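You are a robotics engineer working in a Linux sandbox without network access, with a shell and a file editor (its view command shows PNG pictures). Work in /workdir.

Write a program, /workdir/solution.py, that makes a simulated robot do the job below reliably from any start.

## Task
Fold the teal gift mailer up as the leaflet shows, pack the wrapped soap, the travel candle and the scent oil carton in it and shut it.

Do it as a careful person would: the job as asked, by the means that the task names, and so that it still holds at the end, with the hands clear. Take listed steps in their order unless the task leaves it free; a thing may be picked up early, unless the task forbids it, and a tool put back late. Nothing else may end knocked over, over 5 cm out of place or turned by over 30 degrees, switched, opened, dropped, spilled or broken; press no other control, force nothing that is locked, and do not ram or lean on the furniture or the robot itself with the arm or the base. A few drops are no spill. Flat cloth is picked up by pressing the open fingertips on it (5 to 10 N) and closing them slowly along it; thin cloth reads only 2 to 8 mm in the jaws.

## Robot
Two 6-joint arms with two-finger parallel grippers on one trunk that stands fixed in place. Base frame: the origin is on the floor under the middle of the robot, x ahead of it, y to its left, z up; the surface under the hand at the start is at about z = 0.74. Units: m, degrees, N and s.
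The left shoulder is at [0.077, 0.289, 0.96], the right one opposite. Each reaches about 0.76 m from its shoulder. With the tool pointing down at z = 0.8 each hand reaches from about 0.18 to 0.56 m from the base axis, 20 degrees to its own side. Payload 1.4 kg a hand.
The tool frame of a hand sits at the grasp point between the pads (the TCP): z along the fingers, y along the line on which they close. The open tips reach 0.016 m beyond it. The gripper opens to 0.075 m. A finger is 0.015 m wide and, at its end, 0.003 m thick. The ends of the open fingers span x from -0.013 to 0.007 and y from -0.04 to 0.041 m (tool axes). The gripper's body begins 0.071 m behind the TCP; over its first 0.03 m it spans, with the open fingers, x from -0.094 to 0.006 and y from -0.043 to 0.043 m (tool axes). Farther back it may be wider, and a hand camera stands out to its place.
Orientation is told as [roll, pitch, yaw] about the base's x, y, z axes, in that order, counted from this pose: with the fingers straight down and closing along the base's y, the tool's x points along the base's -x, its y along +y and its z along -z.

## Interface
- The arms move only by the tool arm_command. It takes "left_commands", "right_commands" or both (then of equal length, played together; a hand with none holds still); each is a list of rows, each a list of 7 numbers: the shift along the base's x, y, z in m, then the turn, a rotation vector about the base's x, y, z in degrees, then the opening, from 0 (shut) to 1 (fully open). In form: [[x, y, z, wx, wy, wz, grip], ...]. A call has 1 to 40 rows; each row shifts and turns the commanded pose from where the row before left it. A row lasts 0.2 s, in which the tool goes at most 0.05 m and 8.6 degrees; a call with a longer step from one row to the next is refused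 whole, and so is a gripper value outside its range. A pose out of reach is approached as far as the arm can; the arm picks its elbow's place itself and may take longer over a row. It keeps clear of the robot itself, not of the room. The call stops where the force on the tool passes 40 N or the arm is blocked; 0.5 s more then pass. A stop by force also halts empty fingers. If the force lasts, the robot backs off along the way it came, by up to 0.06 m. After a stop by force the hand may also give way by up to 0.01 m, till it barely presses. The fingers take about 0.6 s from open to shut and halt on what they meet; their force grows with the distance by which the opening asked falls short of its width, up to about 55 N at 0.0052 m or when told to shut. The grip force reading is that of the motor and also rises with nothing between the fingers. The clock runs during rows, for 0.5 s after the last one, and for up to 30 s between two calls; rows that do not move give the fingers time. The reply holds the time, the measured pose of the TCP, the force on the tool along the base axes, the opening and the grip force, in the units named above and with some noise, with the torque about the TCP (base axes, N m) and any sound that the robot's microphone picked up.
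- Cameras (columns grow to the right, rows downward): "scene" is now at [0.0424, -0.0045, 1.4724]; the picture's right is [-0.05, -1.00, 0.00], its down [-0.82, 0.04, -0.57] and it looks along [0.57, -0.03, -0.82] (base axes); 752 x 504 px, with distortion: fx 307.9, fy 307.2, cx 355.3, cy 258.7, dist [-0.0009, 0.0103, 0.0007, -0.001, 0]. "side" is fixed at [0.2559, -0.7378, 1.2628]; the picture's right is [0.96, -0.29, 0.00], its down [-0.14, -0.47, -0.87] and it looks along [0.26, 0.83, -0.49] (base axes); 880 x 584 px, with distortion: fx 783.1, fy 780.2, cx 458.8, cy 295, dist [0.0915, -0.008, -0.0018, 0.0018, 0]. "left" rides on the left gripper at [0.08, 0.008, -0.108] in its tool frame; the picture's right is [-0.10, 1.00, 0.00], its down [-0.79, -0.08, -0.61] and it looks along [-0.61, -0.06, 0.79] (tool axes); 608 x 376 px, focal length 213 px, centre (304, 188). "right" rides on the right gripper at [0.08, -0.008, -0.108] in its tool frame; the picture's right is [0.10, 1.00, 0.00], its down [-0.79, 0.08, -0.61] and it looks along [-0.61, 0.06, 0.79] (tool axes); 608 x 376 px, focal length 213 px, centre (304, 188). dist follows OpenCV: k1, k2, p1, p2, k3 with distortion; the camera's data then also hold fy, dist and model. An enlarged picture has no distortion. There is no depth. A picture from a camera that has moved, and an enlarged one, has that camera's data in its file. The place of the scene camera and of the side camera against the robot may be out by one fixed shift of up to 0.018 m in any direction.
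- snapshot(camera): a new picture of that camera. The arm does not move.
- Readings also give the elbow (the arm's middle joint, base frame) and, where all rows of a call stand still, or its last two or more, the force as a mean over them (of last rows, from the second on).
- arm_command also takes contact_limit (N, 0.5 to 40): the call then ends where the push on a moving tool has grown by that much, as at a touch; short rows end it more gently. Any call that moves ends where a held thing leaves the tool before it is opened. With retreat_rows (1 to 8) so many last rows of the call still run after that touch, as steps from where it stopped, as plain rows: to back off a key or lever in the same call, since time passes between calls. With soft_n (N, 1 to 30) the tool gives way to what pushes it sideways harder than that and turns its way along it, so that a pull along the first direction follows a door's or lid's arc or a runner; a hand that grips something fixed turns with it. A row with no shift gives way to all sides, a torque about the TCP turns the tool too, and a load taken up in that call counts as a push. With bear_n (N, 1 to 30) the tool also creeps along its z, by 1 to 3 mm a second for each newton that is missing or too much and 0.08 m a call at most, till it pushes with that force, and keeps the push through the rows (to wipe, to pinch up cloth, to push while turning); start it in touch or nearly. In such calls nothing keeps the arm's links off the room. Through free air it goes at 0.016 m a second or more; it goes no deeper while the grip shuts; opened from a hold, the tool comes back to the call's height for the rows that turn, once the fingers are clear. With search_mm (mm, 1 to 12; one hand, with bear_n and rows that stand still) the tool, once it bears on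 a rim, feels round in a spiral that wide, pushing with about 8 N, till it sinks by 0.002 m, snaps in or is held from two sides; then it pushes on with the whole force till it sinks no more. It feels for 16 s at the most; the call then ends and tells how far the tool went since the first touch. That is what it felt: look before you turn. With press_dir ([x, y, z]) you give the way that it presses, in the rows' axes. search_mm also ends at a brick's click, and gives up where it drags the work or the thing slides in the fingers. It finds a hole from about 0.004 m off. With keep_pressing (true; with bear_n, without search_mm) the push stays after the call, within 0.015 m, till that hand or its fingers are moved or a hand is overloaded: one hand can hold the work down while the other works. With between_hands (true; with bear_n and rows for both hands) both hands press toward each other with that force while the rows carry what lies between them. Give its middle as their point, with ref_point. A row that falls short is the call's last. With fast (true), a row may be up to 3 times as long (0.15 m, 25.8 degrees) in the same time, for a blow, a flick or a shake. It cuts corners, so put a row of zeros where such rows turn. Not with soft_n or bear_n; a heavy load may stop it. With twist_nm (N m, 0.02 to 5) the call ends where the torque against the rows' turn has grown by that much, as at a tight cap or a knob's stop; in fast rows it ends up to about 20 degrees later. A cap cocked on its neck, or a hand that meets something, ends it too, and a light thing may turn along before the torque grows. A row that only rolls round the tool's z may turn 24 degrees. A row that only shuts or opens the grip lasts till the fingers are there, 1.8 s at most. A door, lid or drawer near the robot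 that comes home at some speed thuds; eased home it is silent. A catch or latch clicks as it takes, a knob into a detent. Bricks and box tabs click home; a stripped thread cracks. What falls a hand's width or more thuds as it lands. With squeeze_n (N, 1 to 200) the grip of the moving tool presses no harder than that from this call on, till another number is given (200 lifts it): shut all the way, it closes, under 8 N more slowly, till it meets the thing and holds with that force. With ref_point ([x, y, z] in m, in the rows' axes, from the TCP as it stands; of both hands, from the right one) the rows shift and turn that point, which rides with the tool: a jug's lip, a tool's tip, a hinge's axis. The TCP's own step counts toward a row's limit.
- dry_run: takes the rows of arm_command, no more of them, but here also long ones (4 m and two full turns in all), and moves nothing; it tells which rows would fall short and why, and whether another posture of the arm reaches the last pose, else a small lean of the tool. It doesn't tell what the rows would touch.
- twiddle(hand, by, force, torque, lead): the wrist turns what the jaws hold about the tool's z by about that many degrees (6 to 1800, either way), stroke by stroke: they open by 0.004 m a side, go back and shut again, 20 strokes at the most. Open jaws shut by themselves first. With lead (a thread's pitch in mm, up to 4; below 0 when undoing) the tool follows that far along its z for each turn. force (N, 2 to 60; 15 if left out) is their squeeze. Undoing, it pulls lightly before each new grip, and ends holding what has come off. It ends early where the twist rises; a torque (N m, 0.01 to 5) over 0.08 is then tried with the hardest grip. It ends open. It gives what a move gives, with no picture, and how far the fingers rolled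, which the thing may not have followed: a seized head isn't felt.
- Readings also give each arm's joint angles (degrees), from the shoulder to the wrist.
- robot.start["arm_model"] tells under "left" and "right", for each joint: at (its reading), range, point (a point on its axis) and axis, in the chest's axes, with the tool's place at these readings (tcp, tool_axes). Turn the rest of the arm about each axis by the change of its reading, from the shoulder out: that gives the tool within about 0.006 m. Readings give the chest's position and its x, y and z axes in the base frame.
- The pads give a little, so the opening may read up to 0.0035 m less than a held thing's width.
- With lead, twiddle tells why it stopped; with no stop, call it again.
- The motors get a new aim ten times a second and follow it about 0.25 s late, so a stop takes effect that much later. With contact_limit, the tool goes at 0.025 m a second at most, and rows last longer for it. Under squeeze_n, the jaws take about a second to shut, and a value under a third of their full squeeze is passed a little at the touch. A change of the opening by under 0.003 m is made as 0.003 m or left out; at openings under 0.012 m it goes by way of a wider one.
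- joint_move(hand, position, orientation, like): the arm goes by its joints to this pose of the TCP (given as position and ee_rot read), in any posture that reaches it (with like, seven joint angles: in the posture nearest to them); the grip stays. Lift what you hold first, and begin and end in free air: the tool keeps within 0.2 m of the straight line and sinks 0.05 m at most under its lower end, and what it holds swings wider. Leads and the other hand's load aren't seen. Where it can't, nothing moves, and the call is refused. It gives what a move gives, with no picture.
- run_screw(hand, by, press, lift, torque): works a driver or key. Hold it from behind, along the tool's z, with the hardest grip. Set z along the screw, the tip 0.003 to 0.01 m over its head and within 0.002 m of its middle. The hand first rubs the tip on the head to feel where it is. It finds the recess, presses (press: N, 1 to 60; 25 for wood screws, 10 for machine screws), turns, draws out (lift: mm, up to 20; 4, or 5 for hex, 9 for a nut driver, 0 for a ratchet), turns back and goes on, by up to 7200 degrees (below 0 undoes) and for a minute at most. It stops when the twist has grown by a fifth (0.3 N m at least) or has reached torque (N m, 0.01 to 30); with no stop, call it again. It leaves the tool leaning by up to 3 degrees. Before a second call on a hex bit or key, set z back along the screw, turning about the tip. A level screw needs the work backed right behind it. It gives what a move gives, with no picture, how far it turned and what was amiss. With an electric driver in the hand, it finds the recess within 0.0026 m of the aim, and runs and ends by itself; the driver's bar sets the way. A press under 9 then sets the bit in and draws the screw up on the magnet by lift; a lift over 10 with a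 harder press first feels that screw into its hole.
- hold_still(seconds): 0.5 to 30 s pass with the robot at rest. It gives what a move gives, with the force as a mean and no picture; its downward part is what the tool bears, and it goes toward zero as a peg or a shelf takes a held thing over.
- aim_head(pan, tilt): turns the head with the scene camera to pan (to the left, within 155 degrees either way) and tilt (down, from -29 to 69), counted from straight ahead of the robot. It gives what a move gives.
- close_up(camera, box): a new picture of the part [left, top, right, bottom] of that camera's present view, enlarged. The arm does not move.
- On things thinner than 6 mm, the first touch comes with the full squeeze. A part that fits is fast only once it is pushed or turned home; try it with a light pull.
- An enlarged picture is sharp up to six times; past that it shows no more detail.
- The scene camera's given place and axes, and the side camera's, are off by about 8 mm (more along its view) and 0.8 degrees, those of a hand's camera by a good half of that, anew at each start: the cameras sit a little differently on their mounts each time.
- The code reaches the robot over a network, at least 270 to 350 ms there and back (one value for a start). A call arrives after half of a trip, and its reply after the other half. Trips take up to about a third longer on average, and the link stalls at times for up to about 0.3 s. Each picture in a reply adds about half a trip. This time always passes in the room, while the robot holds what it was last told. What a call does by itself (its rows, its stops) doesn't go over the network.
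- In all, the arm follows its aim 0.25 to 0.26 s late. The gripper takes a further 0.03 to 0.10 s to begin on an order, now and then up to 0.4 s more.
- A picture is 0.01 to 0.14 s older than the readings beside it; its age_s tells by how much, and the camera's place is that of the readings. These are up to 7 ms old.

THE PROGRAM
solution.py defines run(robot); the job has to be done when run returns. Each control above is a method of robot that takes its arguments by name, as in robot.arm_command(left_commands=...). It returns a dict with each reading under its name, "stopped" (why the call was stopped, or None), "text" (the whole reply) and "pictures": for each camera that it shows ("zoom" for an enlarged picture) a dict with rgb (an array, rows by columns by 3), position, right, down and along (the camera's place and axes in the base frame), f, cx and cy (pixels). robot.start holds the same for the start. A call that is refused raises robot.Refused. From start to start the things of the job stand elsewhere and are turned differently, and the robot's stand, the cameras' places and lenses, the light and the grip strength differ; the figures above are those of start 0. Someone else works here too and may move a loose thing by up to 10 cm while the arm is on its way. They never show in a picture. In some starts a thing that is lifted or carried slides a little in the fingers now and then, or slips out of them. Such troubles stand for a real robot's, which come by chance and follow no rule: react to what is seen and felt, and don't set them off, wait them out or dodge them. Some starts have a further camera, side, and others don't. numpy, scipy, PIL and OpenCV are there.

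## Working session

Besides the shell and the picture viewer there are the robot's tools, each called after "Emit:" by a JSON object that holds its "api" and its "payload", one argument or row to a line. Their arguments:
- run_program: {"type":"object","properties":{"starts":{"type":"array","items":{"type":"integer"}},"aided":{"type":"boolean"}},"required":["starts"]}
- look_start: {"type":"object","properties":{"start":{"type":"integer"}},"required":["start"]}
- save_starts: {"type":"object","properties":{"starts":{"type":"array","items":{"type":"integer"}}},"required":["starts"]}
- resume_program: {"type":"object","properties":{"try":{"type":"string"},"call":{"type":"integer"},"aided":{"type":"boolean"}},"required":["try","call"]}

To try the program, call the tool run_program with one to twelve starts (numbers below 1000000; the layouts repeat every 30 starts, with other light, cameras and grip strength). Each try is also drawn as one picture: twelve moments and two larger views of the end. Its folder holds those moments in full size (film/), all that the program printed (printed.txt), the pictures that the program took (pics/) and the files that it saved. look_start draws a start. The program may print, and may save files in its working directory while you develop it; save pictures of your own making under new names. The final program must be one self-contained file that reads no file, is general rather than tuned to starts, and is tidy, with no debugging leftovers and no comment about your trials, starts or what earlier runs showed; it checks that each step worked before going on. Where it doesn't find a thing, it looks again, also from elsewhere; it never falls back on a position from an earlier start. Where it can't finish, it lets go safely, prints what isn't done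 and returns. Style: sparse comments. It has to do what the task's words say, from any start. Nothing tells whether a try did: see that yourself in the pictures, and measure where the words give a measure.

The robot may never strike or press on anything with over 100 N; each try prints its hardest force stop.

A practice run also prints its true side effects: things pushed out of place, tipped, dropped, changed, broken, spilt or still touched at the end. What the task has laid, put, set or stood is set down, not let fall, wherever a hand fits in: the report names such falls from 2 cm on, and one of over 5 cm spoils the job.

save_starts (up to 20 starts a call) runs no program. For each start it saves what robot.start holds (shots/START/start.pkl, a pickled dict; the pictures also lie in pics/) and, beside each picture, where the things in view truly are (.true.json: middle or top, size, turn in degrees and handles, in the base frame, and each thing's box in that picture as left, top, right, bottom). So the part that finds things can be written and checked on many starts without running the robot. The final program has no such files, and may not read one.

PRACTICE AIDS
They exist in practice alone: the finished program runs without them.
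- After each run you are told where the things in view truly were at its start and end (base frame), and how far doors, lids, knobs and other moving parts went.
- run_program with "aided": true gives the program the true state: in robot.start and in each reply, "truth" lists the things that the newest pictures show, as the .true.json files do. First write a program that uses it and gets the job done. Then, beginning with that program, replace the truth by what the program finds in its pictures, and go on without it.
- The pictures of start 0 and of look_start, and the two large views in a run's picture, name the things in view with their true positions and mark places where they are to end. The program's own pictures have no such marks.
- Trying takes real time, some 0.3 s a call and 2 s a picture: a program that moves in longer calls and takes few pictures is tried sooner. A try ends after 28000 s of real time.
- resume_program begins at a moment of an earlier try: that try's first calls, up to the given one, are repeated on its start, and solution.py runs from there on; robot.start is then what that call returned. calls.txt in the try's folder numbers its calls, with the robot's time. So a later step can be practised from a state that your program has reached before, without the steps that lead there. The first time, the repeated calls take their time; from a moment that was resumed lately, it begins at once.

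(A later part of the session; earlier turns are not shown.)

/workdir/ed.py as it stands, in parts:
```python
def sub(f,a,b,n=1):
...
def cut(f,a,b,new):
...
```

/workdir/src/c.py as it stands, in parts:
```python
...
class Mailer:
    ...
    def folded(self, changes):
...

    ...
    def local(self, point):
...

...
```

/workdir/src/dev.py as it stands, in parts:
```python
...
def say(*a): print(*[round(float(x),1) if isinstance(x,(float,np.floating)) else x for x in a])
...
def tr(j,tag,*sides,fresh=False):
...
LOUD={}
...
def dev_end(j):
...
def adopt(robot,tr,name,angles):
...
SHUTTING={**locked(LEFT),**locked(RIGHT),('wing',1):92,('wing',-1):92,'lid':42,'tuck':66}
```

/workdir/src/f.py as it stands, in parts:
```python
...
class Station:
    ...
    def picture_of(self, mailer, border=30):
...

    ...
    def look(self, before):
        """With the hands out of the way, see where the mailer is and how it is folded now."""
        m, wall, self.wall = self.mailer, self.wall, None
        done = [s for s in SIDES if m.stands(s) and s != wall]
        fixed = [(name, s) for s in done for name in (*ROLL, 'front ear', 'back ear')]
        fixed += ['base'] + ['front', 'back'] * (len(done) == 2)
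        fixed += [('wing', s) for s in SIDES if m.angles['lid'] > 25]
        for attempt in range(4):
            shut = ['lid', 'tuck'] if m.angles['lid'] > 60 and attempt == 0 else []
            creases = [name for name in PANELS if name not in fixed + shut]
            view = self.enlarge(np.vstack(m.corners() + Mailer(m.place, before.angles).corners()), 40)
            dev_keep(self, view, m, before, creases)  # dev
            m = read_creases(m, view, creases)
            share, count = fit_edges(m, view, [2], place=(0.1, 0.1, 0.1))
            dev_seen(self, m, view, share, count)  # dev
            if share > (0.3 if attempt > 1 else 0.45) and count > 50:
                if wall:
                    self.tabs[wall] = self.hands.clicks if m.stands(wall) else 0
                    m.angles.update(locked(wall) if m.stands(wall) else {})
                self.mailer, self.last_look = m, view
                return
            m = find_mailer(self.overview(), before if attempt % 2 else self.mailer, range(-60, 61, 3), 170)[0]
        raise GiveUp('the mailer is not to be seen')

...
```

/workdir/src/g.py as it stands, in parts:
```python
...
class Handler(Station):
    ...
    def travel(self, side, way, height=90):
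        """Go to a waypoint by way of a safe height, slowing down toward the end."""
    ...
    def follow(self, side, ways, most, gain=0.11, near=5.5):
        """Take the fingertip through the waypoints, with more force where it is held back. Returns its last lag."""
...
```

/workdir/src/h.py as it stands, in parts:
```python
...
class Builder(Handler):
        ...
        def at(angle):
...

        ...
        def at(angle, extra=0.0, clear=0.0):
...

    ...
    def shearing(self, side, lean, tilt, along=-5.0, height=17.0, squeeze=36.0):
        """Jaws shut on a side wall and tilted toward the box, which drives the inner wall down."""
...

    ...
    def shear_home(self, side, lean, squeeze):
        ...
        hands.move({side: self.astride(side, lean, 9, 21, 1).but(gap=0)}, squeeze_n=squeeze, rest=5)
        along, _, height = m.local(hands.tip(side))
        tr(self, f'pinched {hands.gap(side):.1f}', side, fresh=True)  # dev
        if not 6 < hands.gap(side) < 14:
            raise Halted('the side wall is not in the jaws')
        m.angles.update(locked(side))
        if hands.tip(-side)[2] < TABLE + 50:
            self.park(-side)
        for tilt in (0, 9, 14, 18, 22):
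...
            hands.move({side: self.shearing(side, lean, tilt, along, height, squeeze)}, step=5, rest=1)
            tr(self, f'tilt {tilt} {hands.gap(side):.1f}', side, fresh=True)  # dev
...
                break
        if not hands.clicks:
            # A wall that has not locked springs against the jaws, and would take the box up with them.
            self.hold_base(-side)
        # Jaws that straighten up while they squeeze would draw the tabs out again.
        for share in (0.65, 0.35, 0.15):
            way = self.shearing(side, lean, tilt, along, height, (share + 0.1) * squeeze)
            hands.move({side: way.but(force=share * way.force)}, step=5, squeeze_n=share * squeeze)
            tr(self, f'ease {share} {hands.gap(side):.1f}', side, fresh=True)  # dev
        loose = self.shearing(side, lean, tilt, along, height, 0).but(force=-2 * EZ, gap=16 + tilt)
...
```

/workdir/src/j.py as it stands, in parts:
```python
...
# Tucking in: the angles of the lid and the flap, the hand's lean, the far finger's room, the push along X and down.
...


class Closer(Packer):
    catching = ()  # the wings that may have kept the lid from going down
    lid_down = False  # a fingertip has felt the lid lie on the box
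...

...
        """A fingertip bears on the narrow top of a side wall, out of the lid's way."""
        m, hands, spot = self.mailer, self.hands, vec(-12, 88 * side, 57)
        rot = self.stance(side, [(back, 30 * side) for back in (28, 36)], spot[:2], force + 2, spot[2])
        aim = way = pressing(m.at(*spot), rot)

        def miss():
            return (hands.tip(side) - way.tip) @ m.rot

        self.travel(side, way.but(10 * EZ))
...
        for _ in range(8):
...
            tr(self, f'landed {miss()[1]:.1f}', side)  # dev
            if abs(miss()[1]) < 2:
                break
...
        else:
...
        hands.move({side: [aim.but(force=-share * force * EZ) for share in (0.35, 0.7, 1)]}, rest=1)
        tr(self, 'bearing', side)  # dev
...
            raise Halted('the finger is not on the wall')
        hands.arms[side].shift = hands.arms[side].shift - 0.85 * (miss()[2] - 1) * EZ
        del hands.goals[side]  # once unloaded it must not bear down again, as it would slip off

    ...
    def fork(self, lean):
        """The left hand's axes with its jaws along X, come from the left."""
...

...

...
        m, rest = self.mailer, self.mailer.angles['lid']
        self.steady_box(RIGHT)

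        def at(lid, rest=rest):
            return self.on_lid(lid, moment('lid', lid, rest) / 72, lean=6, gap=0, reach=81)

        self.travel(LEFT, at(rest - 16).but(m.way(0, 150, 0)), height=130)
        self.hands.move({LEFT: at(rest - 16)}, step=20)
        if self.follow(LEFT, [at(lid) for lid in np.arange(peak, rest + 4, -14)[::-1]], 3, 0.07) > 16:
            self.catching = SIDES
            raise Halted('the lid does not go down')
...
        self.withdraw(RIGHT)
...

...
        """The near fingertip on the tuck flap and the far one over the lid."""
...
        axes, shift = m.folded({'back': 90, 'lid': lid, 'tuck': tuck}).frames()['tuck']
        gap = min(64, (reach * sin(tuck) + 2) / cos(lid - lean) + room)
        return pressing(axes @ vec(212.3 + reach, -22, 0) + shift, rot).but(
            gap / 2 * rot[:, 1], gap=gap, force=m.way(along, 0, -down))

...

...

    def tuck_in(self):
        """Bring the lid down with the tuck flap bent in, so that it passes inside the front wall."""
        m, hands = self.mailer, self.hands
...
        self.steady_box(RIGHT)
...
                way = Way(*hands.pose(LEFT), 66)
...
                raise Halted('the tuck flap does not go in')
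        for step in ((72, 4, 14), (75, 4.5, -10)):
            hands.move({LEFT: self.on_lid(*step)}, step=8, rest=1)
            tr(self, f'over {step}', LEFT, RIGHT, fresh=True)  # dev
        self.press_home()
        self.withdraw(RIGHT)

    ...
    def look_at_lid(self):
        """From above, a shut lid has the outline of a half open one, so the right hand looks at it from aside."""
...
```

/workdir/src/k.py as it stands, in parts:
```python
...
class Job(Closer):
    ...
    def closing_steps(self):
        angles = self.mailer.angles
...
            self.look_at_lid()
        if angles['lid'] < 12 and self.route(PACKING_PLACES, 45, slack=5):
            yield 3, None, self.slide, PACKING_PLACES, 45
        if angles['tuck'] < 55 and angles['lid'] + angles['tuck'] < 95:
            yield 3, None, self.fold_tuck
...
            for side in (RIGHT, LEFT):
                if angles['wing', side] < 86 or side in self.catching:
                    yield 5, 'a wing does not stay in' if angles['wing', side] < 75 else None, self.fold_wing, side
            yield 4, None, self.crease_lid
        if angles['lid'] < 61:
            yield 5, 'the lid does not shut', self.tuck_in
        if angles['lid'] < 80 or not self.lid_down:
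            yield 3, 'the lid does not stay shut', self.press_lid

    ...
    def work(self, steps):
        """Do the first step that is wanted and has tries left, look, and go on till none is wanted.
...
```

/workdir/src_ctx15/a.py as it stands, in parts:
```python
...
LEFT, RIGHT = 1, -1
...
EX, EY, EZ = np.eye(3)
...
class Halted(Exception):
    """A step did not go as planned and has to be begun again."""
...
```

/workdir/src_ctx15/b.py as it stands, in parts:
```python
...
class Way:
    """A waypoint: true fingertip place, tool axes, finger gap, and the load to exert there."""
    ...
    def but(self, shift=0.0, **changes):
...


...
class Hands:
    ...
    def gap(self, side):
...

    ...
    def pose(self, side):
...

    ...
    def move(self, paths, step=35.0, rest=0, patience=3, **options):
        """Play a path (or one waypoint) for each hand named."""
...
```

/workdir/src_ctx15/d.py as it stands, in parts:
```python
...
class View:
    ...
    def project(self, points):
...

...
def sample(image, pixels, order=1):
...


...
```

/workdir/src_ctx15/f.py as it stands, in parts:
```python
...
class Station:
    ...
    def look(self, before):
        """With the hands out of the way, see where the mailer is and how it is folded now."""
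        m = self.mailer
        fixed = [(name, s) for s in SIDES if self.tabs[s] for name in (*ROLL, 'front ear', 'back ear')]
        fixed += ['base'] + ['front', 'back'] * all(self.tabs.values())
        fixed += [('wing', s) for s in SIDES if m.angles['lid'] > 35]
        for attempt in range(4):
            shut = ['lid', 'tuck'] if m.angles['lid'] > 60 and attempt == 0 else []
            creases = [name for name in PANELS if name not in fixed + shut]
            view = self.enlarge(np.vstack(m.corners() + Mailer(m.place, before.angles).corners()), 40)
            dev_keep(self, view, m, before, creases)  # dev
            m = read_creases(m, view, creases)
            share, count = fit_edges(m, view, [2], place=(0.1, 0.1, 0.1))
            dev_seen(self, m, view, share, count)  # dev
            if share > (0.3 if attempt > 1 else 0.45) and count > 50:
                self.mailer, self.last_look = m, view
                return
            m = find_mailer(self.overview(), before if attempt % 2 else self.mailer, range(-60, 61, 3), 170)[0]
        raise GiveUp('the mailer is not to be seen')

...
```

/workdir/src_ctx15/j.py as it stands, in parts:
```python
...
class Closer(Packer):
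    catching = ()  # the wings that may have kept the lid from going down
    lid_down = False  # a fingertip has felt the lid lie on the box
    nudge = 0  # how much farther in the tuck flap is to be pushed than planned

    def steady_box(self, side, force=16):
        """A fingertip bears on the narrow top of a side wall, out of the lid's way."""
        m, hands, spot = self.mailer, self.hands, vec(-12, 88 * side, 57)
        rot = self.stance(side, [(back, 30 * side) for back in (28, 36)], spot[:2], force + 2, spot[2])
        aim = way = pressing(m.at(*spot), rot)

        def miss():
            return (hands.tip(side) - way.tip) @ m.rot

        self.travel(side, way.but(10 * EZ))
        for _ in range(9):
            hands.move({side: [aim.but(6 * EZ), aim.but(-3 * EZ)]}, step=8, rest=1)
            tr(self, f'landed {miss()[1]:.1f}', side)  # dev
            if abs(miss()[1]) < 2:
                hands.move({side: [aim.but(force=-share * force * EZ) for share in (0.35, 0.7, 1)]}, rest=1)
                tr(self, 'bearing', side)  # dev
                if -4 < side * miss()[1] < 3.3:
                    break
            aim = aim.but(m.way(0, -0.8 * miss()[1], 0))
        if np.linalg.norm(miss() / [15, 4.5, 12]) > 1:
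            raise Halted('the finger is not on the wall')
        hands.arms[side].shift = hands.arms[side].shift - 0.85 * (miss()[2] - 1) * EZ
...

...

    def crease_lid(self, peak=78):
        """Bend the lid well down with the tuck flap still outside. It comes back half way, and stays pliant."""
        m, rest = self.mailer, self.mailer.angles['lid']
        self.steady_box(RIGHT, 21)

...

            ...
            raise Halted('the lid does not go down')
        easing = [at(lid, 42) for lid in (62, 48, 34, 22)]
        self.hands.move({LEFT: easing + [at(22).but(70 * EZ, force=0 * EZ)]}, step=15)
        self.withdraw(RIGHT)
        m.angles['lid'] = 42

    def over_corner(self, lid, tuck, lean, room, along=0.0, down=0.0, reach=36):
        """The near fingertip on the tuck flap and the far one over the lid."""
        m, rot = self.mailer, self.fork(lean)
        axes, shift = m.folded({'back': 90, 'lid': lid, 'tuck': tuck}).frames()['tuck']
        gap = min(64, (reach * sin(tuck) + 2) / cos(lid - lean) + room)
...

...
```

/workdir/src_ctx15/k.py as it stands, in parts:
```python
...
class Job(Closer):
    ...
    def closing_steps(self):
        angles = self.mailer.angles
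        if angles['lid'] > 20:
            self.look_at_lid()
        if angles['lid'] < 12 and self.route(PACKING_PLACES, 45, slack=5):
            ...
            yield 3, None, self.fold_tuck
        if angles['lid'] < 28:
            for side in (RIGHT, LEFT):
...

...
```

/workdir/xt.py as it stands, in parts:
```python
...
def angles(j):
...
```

```bash
cd /workdir && python3 - <<'E'
from ed import *
cut('j.py',"TUCKING = [","\n\nclass Closer",'''TUCKING = [[(42, 76, 25, 13, 0.8, 1.0), (46, 88, 28, 9, 1.8, 1.5), (48, 100, 30, 5, 2.7, 1.9),
            (51, 109, 31, 1, 3.2, 2.2)],
           [(57, 111, 33, 0, 3.3, 2.3), (63, 111, 35, 0, 3.0, 2.3)],
           [(67, 109, 35, 0, 2.7, 2.3), (70, 107, 33, 0, 2.4, 2.3)]]
''')
sub('j.py',"    nudge = 0  # how much farther in the tuck flap is to be pushed than planned\n","    reach = 36  # how far from its crease the tuck flap is pushed\n")
cut('j.py',"        self.travel(side, way.but(10 * EZ))\n        for _ in range(9)","        hands.arms[side].shift =",'''        self.travel(side, way.but(10 * EZ))
        path = [aim.but(6 * EZ)]
        for _ in range(8):
            hands.move({side: path + [aim.but(-3 * EZ)]}, step=8, rest=1)
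            tr(self, f'landed {miss()[1]:.1f}', side)  # dev
            if abs(miss()[1]) < 2:
                break
            path = [aim.but(7 * EZ), aim.but(m.way(0, -0.8 * miss()[1], 7))]
            aim = path[1].but(-7 * EZ)
        else:
            raise Halted('the finger does not find the wall')
        hands.move({side: [aim.but(force=-share * force * EZ) for share in (0.35, 0.7, 1)]}, rest=1)
        tr(self, 'bearing', side)  # dev
        if np.linalg.norm(miss() / [15, 7, 12]) > 1:
            raise Halted('the finger is not on the wall')
''')
sub('j.py',"def steady_box(self, side, force=16):","def steady_box(self, side, force=21):")
sub('j.py',"self.steady_box(RIGHT, 21)","self.steady_box(RIGHT)",0)
sub('j.py',"def crease_lid(self, peak=78):\n        \"\"\"Bend the lid well down with the tuck flap still outside. It comes back half way, and stays pliant.\"\"\"","def crease_lid(self, peak=60):\n        \"\"\"Bend the lid down a good way. It comes back half of it, and then is springy enough to bear the tucking.\"\"\"")
sub('j.py',"""[at(lid, 42) for lid in (62, 48, 34, 22)]
        self.hands.move({LEFT: easing + [at(22).but(""","""[at(lid, 30) for lid in (48, 36, 24, 12)]
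        self.hands.move({LEFT: easing + [at(12).but(""")
sub('j.py',"m.angles['lid'] = 42","m.angles['lid'] = 33")
sub('j.py',"along=0.0, down=0.0, reach=36):","along=0.0, down=0.0):")
sub('j.py',"        m, rot = self.mailer, self.fork(lean)\n        axes, shift = m.folded({'back': 90, 'lid': lid, 'tuck': tuck})","        m, rot, reach = self.mailer, self.fork(lean), self.reach\n        axes, shift = m.folded({'back': 90, 'lid': lid, 'tuck': tuck})")
cut('j.py',"    def tuck_in(self):","        for step in ((72, 4, 14)",'''    def flap_outside(self):
        """Whether the tuck flap hides the cut edge of the front wall from the head's camera."""
        m, view = self.mailer, self.picture_of(self.mailer)
        across = [[m.at(x, y, 55.5) for x in np.arange(-60, -48, 0.4)] for y in range(-68, -44, 2)]
        hidden = sample(view.teal, view.project(np.array(across)), 0).all(1).mean()
        say('   hidden', hidden)  # dev
        return hidden > 0.5

    def tuck_in(self):
        """Bring the lid down with the tuck flap bent in, so that it passes inside the front wall."""
        m, hands = self.mailer, self.hands
        lid, rest = m.angles['lid'] + m.angles['back'] - 90, m.angles['tuck']
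        self.steady_box(RIGHT)
        self.travel(LEFT, self.over_corner(lid, rest, 22, 28).but(14 * EZ), height=180)
        hands.move({LEFT: self.over_corner(lid + 3, rest + 2, 22, 22)}, step=10)
        for stage in TUCKING:
            ways = [self.over_corner(max(step[0], lid + 3), *step[1:]) for step in stage if step[1] > rest + 4]
            lag = self.follow(LEFT, ways, 3, 0.06, near=4)
            tr(self, f'stage {lag:.1f}', LEFT, fresh=True)  # dev
            if lag > 10 or self.flap_outside():
                way = Way(*hands.pose(LEFT), 66)
                slipped_off = m.local(way.tip)[0] > m.local(ways[-1].tip)[0] + 6
                self.reach = np.clip(self.reach + (-4 if slipped_off else 3), 28, 42)
                hands.move({LEFT: [way.but(m.way(-8, 0, 5))] * 2 + [way.but(m.way(-14, 0, 45))]}, step=8)
                raise Halted('the tuck flap does not go in')
''')
sub('k.py',"if angles['lid'] > 20:\n            self.look_at_lid()","if angles['lid'] > 15:\n            self.look_at_lid()")
sub('k.py',"if angles['lid'] < 28:","if angles['lid'] < 23:")
sub('f.py',"if m.angles['lid'] > 35]","if m.angles['lid'] > 25]")
sub('h.py','''        for tilt in (0, 9, 14, 18, 22):
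            hands.move({side: self.shearing(side, lean, tilt, along, height, squeeze)}, step=5, rest=1)
            tr(self, f'tilt {tilt} {hands.gap(side):.1f}', side, fresh=True)  # dev
            if hands.clicks >= 2:
                break
''','''        for tilt in (0, 9, 14, 18, 22):
            home = hands.clicks >= 2
            hands.move({side: self.shearing(side, lean, tilt, along, height, squeeze)}, step=5, rest=1)
            tr(self, f'tilt {tilt} {hands.gap(side):.1f}', side, fresh=True)  # dev
            if home and tilt > 10:
                break
''')
E
sed -n '/^def read_lid/,/^def find_mailer/p' src/d.py | tail -5
sh mk.sh <<'E'
def run(robot):
    j=adopt(robot,*(('087_start124','tuck_in1') if robot.start['clock']<950 else ('087_start145','fold_ears-1')),{**SHUTTING,'lid':-15,'tuck':60})
    j.tabs={1:2,-1:2}; j.look(j.mailer); j.mailer.angles['tuck']=58; LOUD['tuck_in']=3
    try: j.work(j.closing_steps)
    except GiveUp as e: print(e)
    dev_end(j)
E
```

```text
    starts = [(90, 88), (84, 92), (77, 99), (70, 107)] + [(lid, 60) for lid in range(6, 75, 8)]
    return max(settled(*start) for start in starts)[1:]


def find_mailer(view, mailer, turns, reach):
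built
```

Emit:
{"api": "resume_program", "payload": {
  "try": "086_start124",
  "call": 384,
  "aided": true
}}

```text
start 124: the program ran to its end; ended at 1120 s after 113 calls; force stops 0; side effects: none; picture: runs/097_start124/film.png
truly, at the start (base frame, m): teal gift mailer middle [0.416, 0.211, 0.741], turned -66.0 degrees; wrapped soap middle [0.48, -0.061, 0.759], turned -161.0 degrees; teal gift mailer inside top [0.42, 0.212, 0.743], turned -66.0 degrees; travel candle middle [0.502, -0.149, 0.761], turned -164.0 degrees; scent oil carton middle [0.533, -0.228, 0.761], turned -169.0 degrees; teal gift mailer front wall middle [0.342, 0.177, 0.741], turned to 0.0 degrees (shut 90.0, open 0.0); teal gift mailer right front ear middle [0.39, 0.074, 0.741], turned to -0.0 degrees (shut 90.0, open 0.0); teal gift mailer left front ear middle [0.296, 0.281, 0.741], turned to -0.0 degrees (shut 90.0, open 0.0); teal gift mailer right outer wall middle [0.466, 0.1, 0.741], turned to -0.0 degrees (shut 90.0, open 0.0); teal gift mailer right wall top middle [0.479, 0.072, 0.741], turned to 0.0 degrees (shut 90.0, open 0.0); teal gift mailer left outer wall middle [0.366, 0.321, 0.741], turned to -0.0 degrees (shut 90.0, open 0.0); teal gift mailer right inner wall middle [0.491, 0.045, 0.741], turned to 0.0 degrees (shut 90.0, open 0.0); teal gift mailer back wall middle [0.491, 0.244, 0.741], turned to -0.0 degrees (shut 90.0, open 0.0); teal gift mailer left wall top middle [0.354, 0.349, 0.741], turned to 0.0 degrees (shut 90.0, open 0.0); teal gift mailer right back ear middle [0.536, 0.14, 0.741], turned to 0.0 degrees (shut 90.0, open 0.0); teal gift mailer left inner wall middle [0.341, 0.376, 0.741], turned to 0.0 degrees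 (shut 90.0, open 0.0)
truly, at the end (base frame, m): teal gift mailer middle [0.436, 0.106, 0.741], turned -82.0 degrees; wrapped soap middle [0.426, 0.066, 0.753], turned -175.0 degrees; teal gift mailer inside top [0.44, 0.106, 0.743], turned -82.0 degrees; travel candle middle [0.45, 0.123, 0.755], turned -176.0 degrees; scent oil carton middle [0.422, 0.159, 0.755], turned -170.0 degrees; teal gift mailer left wall top middle [0.423, 0.195, 0.797], turned to 80.1 degrees (shut 90.0, open 0.0); teal gift mailer left front ear middle [0.393, 0.191, 0.768], turned to 89.5 degrees (shut 90.0, open 0.0); teal gift mailer left outer wall middle [0.423, 0.199, 0.769], turned to 89.6 degrees (shut 90.0, open 0.0); teal gift mailer left lid wing middle [0.423, 0.187, 0.785], turned to 90.3 degrees (shut 90.0, open 0.0); teal gift mailer left inner wall middle [0.424, 0.191, 0.771], turned to 99.0 degrees (shut 90.0, open 0.0); teal gift mailer tuck flap middle [0.387, 0.099, 0.789], turned to 96.3 degrees (shut 90.0, open 0.0); teal gift mailer front wall middle [0.382, 0.098, 0.769], turned to 89.5 degrees (shut 90.0, open 0.0); teal gift mailer lid middle [0.439, 0.106, 0.805], turned to 81.4 degrees (shut 90.0, open 0.0); gift goods board middle [0.506, -0.148, 0.744], turned -164.0 degrees; teal gift mailer back wall middle [0.49, 0.114, 0.769], turned to 89.5 degrees (shut 90.0, open 0.0)
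truly, parts that move: teal gift mailer front wall turns from 90 (shut) to 0 (open) degrees: 0 at the start, 0 to 89.6 on the way, 89.5 at the end; teal gift mailer right front ear turns from 90 (shut) to 0 (open) degrees: -0 at the start, -0 to 89.7 on the way, 89.5 at the end; teal gift mailer left front ear turns from 90 (shut) to 0 (open) degrees: -0 at the start, -0 to 89.5 on the way, 89.5 at the end; teal gift mailer right outer wall turns from 90 (shut) to 0 (open) degrees: -0 at the start, -0 to 90.2 on the way, 89.6 at the end; teal gift mailer right wall top turns from 90 (shut) to 0 (open) degrees: 0 at the start, 0 to 80.1 on the way, 80.1 at the end; teal gift mailer left outer wall turns from 90 (shut) to 0 (open) degrees: -0 at the start, -0 to 89.6 on the way, 89.6 at the end; teal gift mailer right inner wall turns from 90 (shut) to 0 (open) degrees: 0 at the start, 0 to 103 on the way, 99.1 at the end; teal gift mailer back wall turns from 90 (shut) to 0 (open) degrees: -0 at the start, -0 to 91.4 on the way, 89.5 at the end
.2 0.3 3.1] l:[-29. -22.  89.] F[ 4.1 -0.  -2.3] | back=90 lid=64 | [436. 106.   8.] 
    gap 39 extra [0.5 0.  0.4] lag [4.1 0.  3.1] l:[-29. -22.  89.] F[ 4.4 -0.2 -2.1] |  | [436. 106.   8.] 
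    gap 39 extra [0.7 0.  0.6] lag [ 4.  -0.   3.8] l:[-29. -22.  88.] F[ 3.9  0.5 -1.2] | tuck=110 | [436. 106.   8.] 
    gap 40 extra [0.9 0.  0.8] lag [3.  0.  3.6] l:[-30. -22.  79.] F[ 3.4  0.9 -0.4] | lid=70 tuck=112 | [436. 106.   8.] 
    gap 40 extra [1.1 0.  1. ] lag [ 2.9 -0.2  3.7] l:[-30. -22.  79.] F[ 3.5  1.1 -0.2] |  | [436. 106.   8.] 
    gap 40 extra [1.2 0.  1.2] lag [ 2.4 -0.1  3.4] l:[-29. -22.  79.] F[3.3 1.  0.3] |  | [436. 106.   8.] 
  stage 4.1 l:[-29. -22.  79.] F[3.3 1.  0.3] |  | [436. 106.   8.] 
   hidden 0.0
    gap 42 extra [ 0.1 -0.   0.1] lag [ 1.5 -0.2  1.8] l:[-29. -22.  75.] F[ 2.5  0.4 -1.7] | tuck=110 | [436. 106.   8.] 
    gap 46 extra [ 0.1 -0.   0.1] lag [ 0.9 -0.2  0.4] l:[-28. -22.  71.] F[ 2.5 -0.3 -2.3] | lid=71 tuck=109 | [436. 106.   8.] 
  stage 1.0 l:[-28. -22.  71.] F[ 2.5 -0.3 -2.3] |  | [436. 106.   8.] 
   hidden 0.0
  over (72, 4, 14) l:[-41. -20.  70.] F[-1.6  1.2 -1.4] r:[-12. -88.  61.] F[ -0.7  -0.5 -21.1] | lid=80 tuck=98 | [436. 106.   8.] 
  over (75, 4.5, -10) l:[-39. -20.  79.] F[-1.2  0.5 -2.6] r:[-12. -88.  61.] F[ -0.7  -0.5 -21.1] |  | [436. 106.   8.] 
  pressed 14.6 l:[-39. -22.  79.] F[ -0.6  -3.1 -22.6] r:[-11. -88.  61.] F[ -0.8  -0.6 -21. ] | lid=81 tuck=97 | [436. 106.   8.] 
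  look 518 [432.1 120.5   8.2] 0.47/142 lid=90 tuck=88 | off [-3.9 14.5  0.2] lid 90!=81 tuck 88!=97
  lid 81.8 99
== press_lid1 call 522 t=1047
  pressed 14.2 l:[-44. -16.  78.] F[ -0.3  -4.6 -24. ] r:[-258. -508.  179.] F[0.1 0.1 1.2] |  | [436. 106.   8.] 
  look 529 [432.3 120.6   8.2] 0.49/148  | off [-3.7 14.6  0.2] lid 90!=81 tuck 88!=97
  lid 83.4 88
== press_lid2 call 533 t=1071
  pressed 14.8 l:[-43. -15.  79.] F[ -0.3  -5.3 -24.8] r:[-259. -508.  178.] F[0.1 0.2 1.8] |  | [436. 106.   8.] 
  look 540 [432.5 120.6   8.2] 0.51/154  | off [-3.5 14.6  0.2] lid 90!=81 tuck 88!=96
  lid 83.0 92
== press_lid3 call 544 t=1095
  pressed 13.3 l:[-44. -16.  77.] F[ -0.4  -4.6 -24. ] r:[-260. -508.  178.] F[0.2 0.1 2.1] |  | [436. 106.   8.] 
  look 551 [432.7 120.6   8.2] 0.55/166  | off [-3.3 14.6  0.2] lid 90!=81 tuck 88!=96
  lid 81.6 99
the lid does not stay shut
== end call 555 t=1120
END front=90 back=90 lid=81 tuck=96 Lfrea=90 Lbaea=90 Lou=90 Lto=80 Lin=99 Lwi=90 Rfrea=90 Rbaea=90 Rou=90 Rto=80 Rin=99 Rwi=92
```

```bash
cd /workdir && ls && wc -l src/*.py && cat runs/097_start124/printed.txt | head -80
```

```text
__pycache__
an1.py
arm1.py
arm2.py
arm3.py
cam.py
camfit.pkl
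cs.py
ed.py
fin.sh
final_v1.py
geo1.py
geo2.py
geo3.py
grid.pkl
last.sh
lay.py
lint.py
mk.sh
mock.py
mont.py
off.py
p.sh
pics
pz.py
r.sh
rec.py
rr.sh
runs
s.py
shots
solution.py
src
src_ctx10
src_ctx11
src_ctx12
src_ctx13
src_ctx14
src_ctx15
src_ctx5
src_ctx9
st.py
start0
t1.py
t10.py
t11.py
t12.py
t13.py
t14.py
t15.py
t16.py
t16b.py
t17.py
t18.py
t19.py
t2.py
t20.py
t21.py
t22.py
t23.py
t24.py
t25.py
t26.py
t27.py
t3.py
t30.py
t31.py
t4.py
t5.py
t6.py
t7.py
t8.py
t9.py
t_cal.py
tb.py
tc.py
tc2.py
tg.py
tips1.py
tl.py
top.py
tr2.py
tst.py
tv.py
tv2.py
tv3.py
tw.py
vl.py
xt.py
    66 src/a.py
   239 src/b.py
    77 src/base0.py
   134 src/c.py
   278 src/d.py
   153 src/dev.py
    70 src/e.py
   197 src/f.py
   220 src/g.py
   321 src/h.py
   237 src/i.py
   202 src/j.py
   116 src/k.py
    46 src/kin0.py
  2356 total
  look 444 [432.3 120.6   8.2] 0.74/245 front=88 back=88 lid=-8 tuck=49 Lfrea=90 Lbaea=90 Lou=90 Lto=80 Lin=100 Lwi=89 Rfrea=90 Rbaea=90 Rou=90 Rto=80 Rin=100 Rwi=92 | off [-3.7 14.6  0.2] tuck 49!=58
== crease_lid1 call 444 t=0
  landed 0.6 r:[-12. -87.  63.] F[ 0.9  1.1 -2.1] | front=90 back=89 lid=-9 tuck=58 Lfrea=90 Lbaea=90 Lou=90 Lto=80 Lin=99 Lwi=90 Rfrea=90 Rbaea=90 Rou=90 Rto=76 Rin=103 Rwi=92 |  
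  bearing r:[-11. -86.  62.] F[ -0.5  -0.4 -21. ] | Rto=77 Rin=102 |  
  look 467 [432.5 120.8   8.3] 0.62/236 lid=38 tuck=61 | off [-3.5 14.8  0.3] lid 38!=35
  lid 35.6 61.7
== tuck_in1 call 471 t=982
  landed 0.2 r:[-13. -88.  62.] F[ 0.9  1.1 -1.8] | back=91 lid=35 Rto=80 Rin=99 |  
  bearing r:[-11. -88.  61.] F[ -0.7  -0.3 -21.2] |  |  
    gap 52 extra [0.1 0.  0. ] lag [2.1 0.5 0.7] l:[-26. -23. 131.] F[ 1.9 -0.5 -1.7] | lid=46 tuck=73 | [436. 106.   8.] 
    gap 49 extra [ 0.2 -0.   0.1] lag [ 1.4 -0.7  0.6] l:[-27. -21. 119.] F[ 3.1 -1.  -2.5] | lid=50 tuck=86 | [436. 106.   8.] 
    gap 44 extra [0.3 0.  0.2] lag [1.9 0.3 1.3] l:[-26. -22. 109.] F[ 3.6 -0.2 -2. ] | lid=53 tuck=100 | [436. 106.   8.] 
    gap 39 extra [ 0.5 -0.   0.2] lag [ 3.  -0.2  1.5] l:[-26. -22. 100.] F[ 4.8 -0.7 -3. ] | lid=57 tuck=109 | [436. 106.   8.] 
  stage 3.4 l:[-26. -22. 100.] F[ 4.8 -0.7 -3. ] |  | [436. 106.   8.] 
   hidden 0.0
    gap 39 extra [0.3 0.  0.2] lag [4.2 0.3 3.1] l:[-29. -22.  89.] F[ 4.1 -0.  -2.3] | back=90 lid=64 | [436. 106.   8.] 
    gap 39 extra [0.5 0.  0.4] lag [4.1 0.  3.1] l:[-29. -22.  89.] F[ 4.4 -0.2 -2.1] |  | [436. 106.   8.] 
    gap 39 extra [0.7 0.  0.6] lag [ 4.  -0.   3.8] l:[-29. -22.  88.] F[ 3.9  0.5 -1.2] | tuck=110 | [436. 106.   8.] 
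    gap 40 extra [0.9 0.  0.8] lag [3.  0.  3.6] l:[-30. -22.  79.] F[ 3.4  0.9 -0.4] | lid=70 tuck=112 | [436. 106.   8.] 
    gap 40 extra [1.1 0.  1. ] lag [ 2.9 -0.2  3.7] l:[-30. -22.  79.] F[ 3.5  1.1 -0.2] |  | [436. 106.   8.] 
    gap 40 extra [1.2 0.  1.2] lag [ 2.4 -0.1  3.4] l:[-29. -22.  79.] F[3.3 1.  0.3] |  | [436. 106.   8.] 
  stage 4.1 l:[-29. -22.  79.] F[3.3 1.  0.3] |  | [436. 106.   8.] 
   hidden 0.0
    gap 42 extra [ 0.1 -0.   0.1] lag [ 1.5 -0.2  1.8] l:[-29. -22.  75.] F[ 2.5  0.4 -1.7] | tuck=110 | [436. 106.   8.] 
    gap 46 extra [ 0.1 -0.   0.1] lag [ 0.9 -0.2  0.4] l:[-28. -22.  71.] F[ 2.5 -0.3 -2.3] | lid=71 tuck=109 | [436. 106.   8.] 
  stage 1.0 l:[-28. -22.  71.] F[ 2.5 -0.3 -2.3] |  | [436. 106.   8.] 
   hidden 0.0
  over (72, 4, 14) l:[-41. -20.  70.] F[-1.6  1.2 -1.4] r:[-12. -88.  61.] F[ -0.7  -0.5 -21.1] | lid=80 tuck=98 | [436. 106.   8.] 
  over (75, 4.5, -10) l:[-39. -20.  79.] F[-1.2  0.5 -2.6] r:[-12. -88.  61.] F[ -0.7  -0.5 -21.1] |  | [436. 106.   8.] 
  pressed 14.6 l:[-39. -22.  79.] F[ -0.6  -3.1 -22.6] r:[-11. -88.  61.] F[ -0.8  -0.6 -21. ] | lid=81 tuck=97 | [436. 106.   8.] 
  look 518 [432.1 120.5   8.2] 0.47/142 lid=90 tuck=88 | off [-3.9 14.5  0.2] lid 90!=81 tuck 88!=97
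  lid 81.8 99
== press_lid1 call 522 t=1047
  pressed 14.2 l:[-44. -16.  78.] F[ -0.3  -4.6 -24. ] r:[-258. -508.  179.] F[0.1 0.1 1.2] |  | [436. 106.   8.] 
  look 529 [432.3 120.6   8.2] 0.49/148  | off [-3.7 14.6  0.2] lid 90!=81 tuck 88!=97
  lid 83.4 88
== press_lid2 call 533 t=1071
  pressed 14.8 l:[-43. -15.  79.] F[ -0.3  -5.3 -24.8] r:[-259. -508.  178.] F[0.1 0.2 1.8] |  | [436. 106.   8.] 
  look 540 [432.5 120.6   8.2] 0.51/154  | off [-3.5 14.6  0.2] lid 90!=81 tuck 88!=96
  lid 83.0 92
== press_lid3 call 544 t=1095
  pressed 13.3 l:[-44. -16.  77.] F[ -0.4  -4.6 -24. ] r:[-260. -508.  178.] F[0.2 0.1 2.1] |  | [436. 106.   8.] 
  look 551 [432.7 120.6   8.2] 0.55/166  | off [-3.3 14.6  0.2] lid 90!=81 tuck 88!=96
  lid 81.6 99
the lid does not stay shut
== end call 555 t=1120
END front=90 back=90 lid=81 tuck=96 Lfrea=90 Lbaea=90 Lou=90 Lto=80 Lin=99 Lwi=90 Rfrea=90 Rbaea=90 Rou=90 Rto=80 Rin=99 Rwi=92
```

```bash
cd /workdir && cat src/j.py
```

```text
# ---------------------------------------------------------------- shutting

# How the hand stands (swing toward the robot, rise over the table) at each angle of a wing.
WING_STROKE = [(0, 32, 32), (35, 55, 34), (62, 70, 33), (90, 62, 32), (120, 55, 30), (160, 55, 28)]
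# Tucking in: the angles of the lid and the flap, the hand's lean, the far finger's room, the push along X and down.
TUCKING = [[(42, 76, 25, 13, 0.8, 1.0), (46, 88, 28, 9, 1.8, 1.5), (48, 100, 30, 5, 2.7, 1.9),
            (51, 109, 31, 1, 3.2, 2.2)],
           [(57, 111, 33, 0, 3.3, 2.3), (63, 111, 35, 0, 3.0, 2.3)],
           [(67, 109, 35, 0, 2.7, 2.3), (70, 107, 33, 0, 2.4, 2.3)]]


class Closer(Packer):
    catching = ()  # the wings that may have kept the lid from going down
    lid_down = False  # a fingertip has felt the lid lie on the box
    reach = 36  # how far from its crease the tuck flap is pushed

    def steady_box(self, side, force=21):
        """A fingertip bears on the narrow top of a side wall, out of the lid's way."""
        m, hands, spot = self.mailer, self.hands, vec(-12, 88 * side, 57)
        rot = self.stance(side, [(back, 30 * side) for back in (28, 36)], spot[:2], force + 2, spot[2])
        aim = way = pressing(m.at(*spot), rot)

        def miss():
            return (hands.tip(side) - way.tip) @ m.rot

        self.travel(side, way.but(10 * EZ))
        path = [aim.but(6 * EZ)]
        for _ in range(8):
            hands.move({side: path + [aim.but(-3 * EZ)]}, step=8, rest=1)
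            tr(self, f'landed {miss()[1]:.1f}', side)  # dev
            if abs(miss()[1]) < 2:
                break
            path = [aim.but(7 * EZ), aim.but(m.way(0, -0.8 * miss()[1], 7))]
            aim = path[1].but(-7 * EZ)
        else:
            raise Halted('the finger does not find the wall')
        hands.move({side: [aim.but(force=-share * force * EZ) for share in (0.35, 0.7, 1)]}, rest=1)
        tr(self, 'bearing', side)  # dev
        if np.linalg.norm(miss() / [15, 7, 12]) > 1:
            raise Halted('the finger is not on the wall')
        hands.arms[side].shift = hands.arms[side].shift - 0.85 * (miss()[2] - 1) * EZ
        del hands.goals[side]  # once unloaded it must not bear down again, as it would slip off

    def at_wing(self, side, angle, rest, clear=0.0):
        """A finger behind a wing: at first its side takes the wing's edge, later its tip pushes on."""
        name, (angles, *leans) = ('wing', side), np.array(WING_STROKE).T
        toward, rise = (np.interp(angle, angles, lean) for lean in leans)
        m, overlap = self.mailer, np.interp(angle, (0, 70, 120, 160), (13, 11, 10, 12))
        shape = m.folded({name: angle, 'lid': m.angles['lid'] + np.interp(angle, (0, 70, 100, 160), (0, 2, 0, -8))})
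        push = moment(name, angle, rest) / np.interp(angle, (50, 75, 130), (48, 35, 45))
        slope = np.tan(np.radians(max(0, toward - angle)))
        way = behind(shape, name, (160, (128.3 - overlap) * side), m.rot @ slant(side, toward, rise),
                     push, 0.8 * slope * push, clear + overlap * slope)
        return way.but(force=way.force - 0.3 * push * sin(angle) * EZ)

    def fold_wing(self, side, peak=178):
        m, rest = self.mailer, self.mailer.angles['wing', side]
        self.grip_wall(-side, 14)
        start = self.at_wing(side, rest - 8, rest, clear=10)
        self.travel(side, start.but(m.way(0, 55 * side, 25)), height=130)
        self.hands.move({side: start}, step=20)
        if self.follow(side, [self.at_wing(side, a, rest) for a in np.arange(peak, rest + 5, -20)[::-1]], 2.5) > 16:
            raise Halted('the wing does not go round')
        tr(self, 'peak', side, -side, fresh=True)  # dev
        ways = [self.at_wing(side, angle, 100, clear) for angle, clear in ((150, 0), (125, 0), (100, 3), (80, 10))]
        self.hands.move({side: ways + [ways[-1].but(m.way(-20, 70 * side, 30))]}, step=10)
        self.withdraw(-side)
        m.angles['wing', side], self.catching = 97, [s for s in self.catching if s != side]

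    def best_hand(self, asides, ways):
        """The hand, and its lean to its own side, that get through ways(lean) most easily."""
        def ease(option):
            side, aside = option
            return min(*map(self.hands.arms[side].margin, ways(aside)), 20 - abs(aside) / 6)

        return max(((side, side * aside) for side in SIDES for aside in asides), key=ease)

    def on_tuck(self, lid, angle, aside, gap=0.0, push=0.0, lid_rest=0.0):
        """Jaws astride the tuck flap, come from its free edge."""
        m, side = self.mailer, np.sign(aside)
        axes, shift = m.folded({'lid': lid, 'tuck': angle}).frames()['tuck']
        rot = axes @ turn(EY, 90) @ posture(0, aside, -90 * side)
        return Way(axes @ vec(226.3, 25 * side, CARD / 2) + shift, rot, gap,
                   (push + moment('lid', -lid, -lid_rest)) / 104 * m.way(cos(lid), 0, sin(lid)), m.way(0, -push, 0))

    def fold_tuck(self, peak=126, back=-42):
        """Crease the tuck flap, bending the lid back as far as the wrist needs it."""
        m, hands, lid, rest = self.mailer, self.hands, self.mailer.angles['lid'], self.mailer.angles['tuck']
        side, aside = self.best_hand(
            (30, 42, 54), lambda a: [self.on_tuck(lid, rest, a), self.on_tuck(back, peak, a, push=160)])
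        after, lid_after = max(rest, rest_after(peak)), -rest_after(-back)
        self.steady_box(-side)
        around = self.on_tuck(lid, rest, aside, gap=60, lid_rest=lid)
        self.travel(side, around.but(m.way(0, 85 * side, 5)), height=150)
        hands.move({side: around}, step=15)
        hands.move({side: around.but(gap=0)}, squeeze_n=30, rest=5)
        tr(self, f'astride {hands.gap(side):.1f}', side, -side, fresh=True)  # dev
        if not 1 < hands.gap(side) < 6:
            raise Halted('the tuck flap is not in the jaws')
        hands.move({side: [self.on_tuck(b, a, aside, push=moment('tuck', a, rest))
                           for b, a in np.linspace((lid, rest), (back, peak), 7)[1:]]}, step=10, rest=2)
        tr(self, f'tuck {hands.gap(side):.1f}', side, fresh=True)  # dev
        ways = [self.on_tuck(b, a, aside, 0, moment('tuck', a, after), lid_after)
                for b, a in np.linspace((back, peak), (lid_after, after), 4)]
        hands.move({side: ways}, step=12)
        tr(self, 'eased', side, fresh=True)  # dev
        around = ways[-1].but(gap=40)
        hands.move({side: [around] * 3 + [around.but(m.way(0, 100 * side, 5))]}, step=15, squeeze_n=200)
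        self.withdraw(-side)
        m.angles.update(lid=lid_after, tuck=after)

    def fork(self, lean):
        """The left hand's axes with its jaws along X, come from the left."""
        return self.mailer.rot @ turn(EY, -lean) @ posture(0, 42, -90)

    def on_lid(self, lid, force=0.0, lean=-10, gap=42, reach=71):
        """The far fingertip on the lid."""
        rot = self.fork(lean)
        way = behind(self.mailer.folded({'back': 90, 'lid': lid}), 'lid', (108.7 + reach, -22), rot, force)
        return way.but(-gap / 2 * rot[:, 1], gap=gap, moment=np.cross(gap / 2 * rot[:, 1], way.force))

    def crease_lid(self, peak=60):
        """Bend the lid down a good way. It comes back half of it, and then is springy enough to bear the tucking."""
        m, rest = self.mailer, self.mailer.angles['lid']
        self.steady_box(RIGHT)

        def at(lid, rest=rest):
            return self.on_lid(lid, moment('lid', lid, rest) / 72, lean=6, gap=0, reach=81)

        self.travel(LEFT, at(rest - 16).but(m.way(0, 150, 0)), height=130)
        self.hands.move({LEFT: at(rest - 16)}, step=20)
        if self.follow(LEFT, [at(lid) for lid in np.arange(peak, rest + 4, -14)[::-1]], 3, 0.07) > 16:
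            self.catching = SIDES
            raise Halted('the lid does not go down')
        easing = [at(lid, 30) for lid in (48, 36, 24, 12)]
        self.hands.move({LEFT: easing + [at(12).but(70 * EZ, force=0 * EZ)]}, step=15)
        self.withdraw(RIGHT)
        m.angles['lid'] = 33

    def over_corner(self, lid, tuck, lean, room, along=0.0, down=0.0):
        """The near fingertip on the tuck flap and the far one over the lid."""
        m, rot, reach = self.mailer, self.fork(lean), self.reach
        axes, shift = m.folded({'back': 90, 'lid': lid, 'tuck': tuck}).frames()['tuck']
        gap = min(64, (reach * sin(tuck) + 2) / cos(lid - lean) + room)
        return pressing(axes @ vec(212.3 + reach, -22, 0) + shift, rot).but(
            gap / 2 * rot[:, 1], gap=gap, force=m.way(along, 0, -down))

    def press_home(self):
        m, hands = self.mailer, self.hands
        hands.move({LEFT: [self.on_lid(91, force) for force in (7, 12, 17)]}, step=8, rest=1)
        tr(self, f'pressed {hands.tip(LEFT)[2] - self.on_lid(91).tip[2]:.1f}', LEFT, RIGHT, fresh=True)  # dev
        self.lid_down = hands.tip(LEFT)[2] < self.on_lid(85).tip[2]
        self.lift_off(LEFT, height=70)
        m.angles.update(lid=90, tuck=88)

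    def flap_outside(self):
        """Whether the tuck flap hides the cut edge of the front wall from the head's camera."""
        m, view = self.mailer, self.picture_of(self.mailer)
        across = [[m.at(x, y, 55.5) for x in np.arange(-60, -48, 0.4)] for y in range(-68, -44, 2)]
        hidden = sample(view.teal, view.project(np.array(across)), 0).all(1).mean()
        say('   hidden', hidden)  # dev
        return hidden > 0.5

    def tuck_in(self):
        """Bring the lid down with the tuck flap bent in, so that it passes inside the front wall."""
        m, hands = self.mailer, self.hands
        lid, rest = m.angles['lid'] + m.angles['back'] - 90, m.angles['tuck']
        self.steady_box(RIGHT)
        self.travel(LEFT, self.over_corner(lid, rest, 22, 28).but(14 * EZ), height=180)
        hands.move({LEFT: self.over_corner(lid + 3, rest + 2, 22, 22)}, step=10)
        for stage in TUCKING:
            ways = [self.over_corner(max(step[0], lid + 3), *step[1:]) for step in stage if step[1] > rest + 4]
            lag = self.follow(LEFT, ways, 3, 0.06, near=4)
            tr(self, f'stage {lag:.1f}', LEFT, fresh=True)  # dev
            if lag > 10 or self.flap_outside():
                way = Way(*hands.pose(LEFT), 66)
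                slipped_off = m.local(way.tip)[0] > m.local(ways[-1].tip)[0] + 6
                self.reach = np.clip(self.reach + (-4 if slipped_off else 3), 28, 42)
                hands.move({LEFT: [way.but(m.way(-8, 0, 5))] * 2 + [way.but(m.way(-14, 0, 45))]}, step=8)
                raise Halted('the tuck flap does not go in')
        for step in ((72, 4, 14), (75, 4.5, -10)):
            hands.move({LEFT: self.on_lid(*step)}, step=8, rest=1)
            tr(self, f'over {step}', LEFT, RIGHT, fresh=True)  # dev
        self.press_home()
        self.withdraw(RIGHT)

    def press_lid(self):
        self.travel(LEFT, self.on_lid(80).but(35 * EZ), height=150)
        self.press_home()

    def look_at_lid(self):
        """From above, a shut lid has the outline of a half open one, so the right hand looks at it from aside."""
        m = self.mailer
        poses = [m.rot @ slant(RIGHT, toward, rise) for rise in (26, 34) for toward in (35, 20, 50)]
        self.travel(RIGHT, self.easiest(RIGHT, [Way(m.at(0, 0, 60) - rot @ vec(-20, 0, 210), rot, FULL_GAP)
                                                for rot in poses], lambda way: [way]), height=150)
        view = self.hand_view(RIGHT)
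        self.park(RIGHT)
        dev_keep(self, view, m, m, ['lid', 'tuck'])  # dev
        m.angles['lid'], m.angles['tuck'] = read_lid(m, view)
        say('  lid', m.angles['lid'], m.angles['tuck'])  # dev
```

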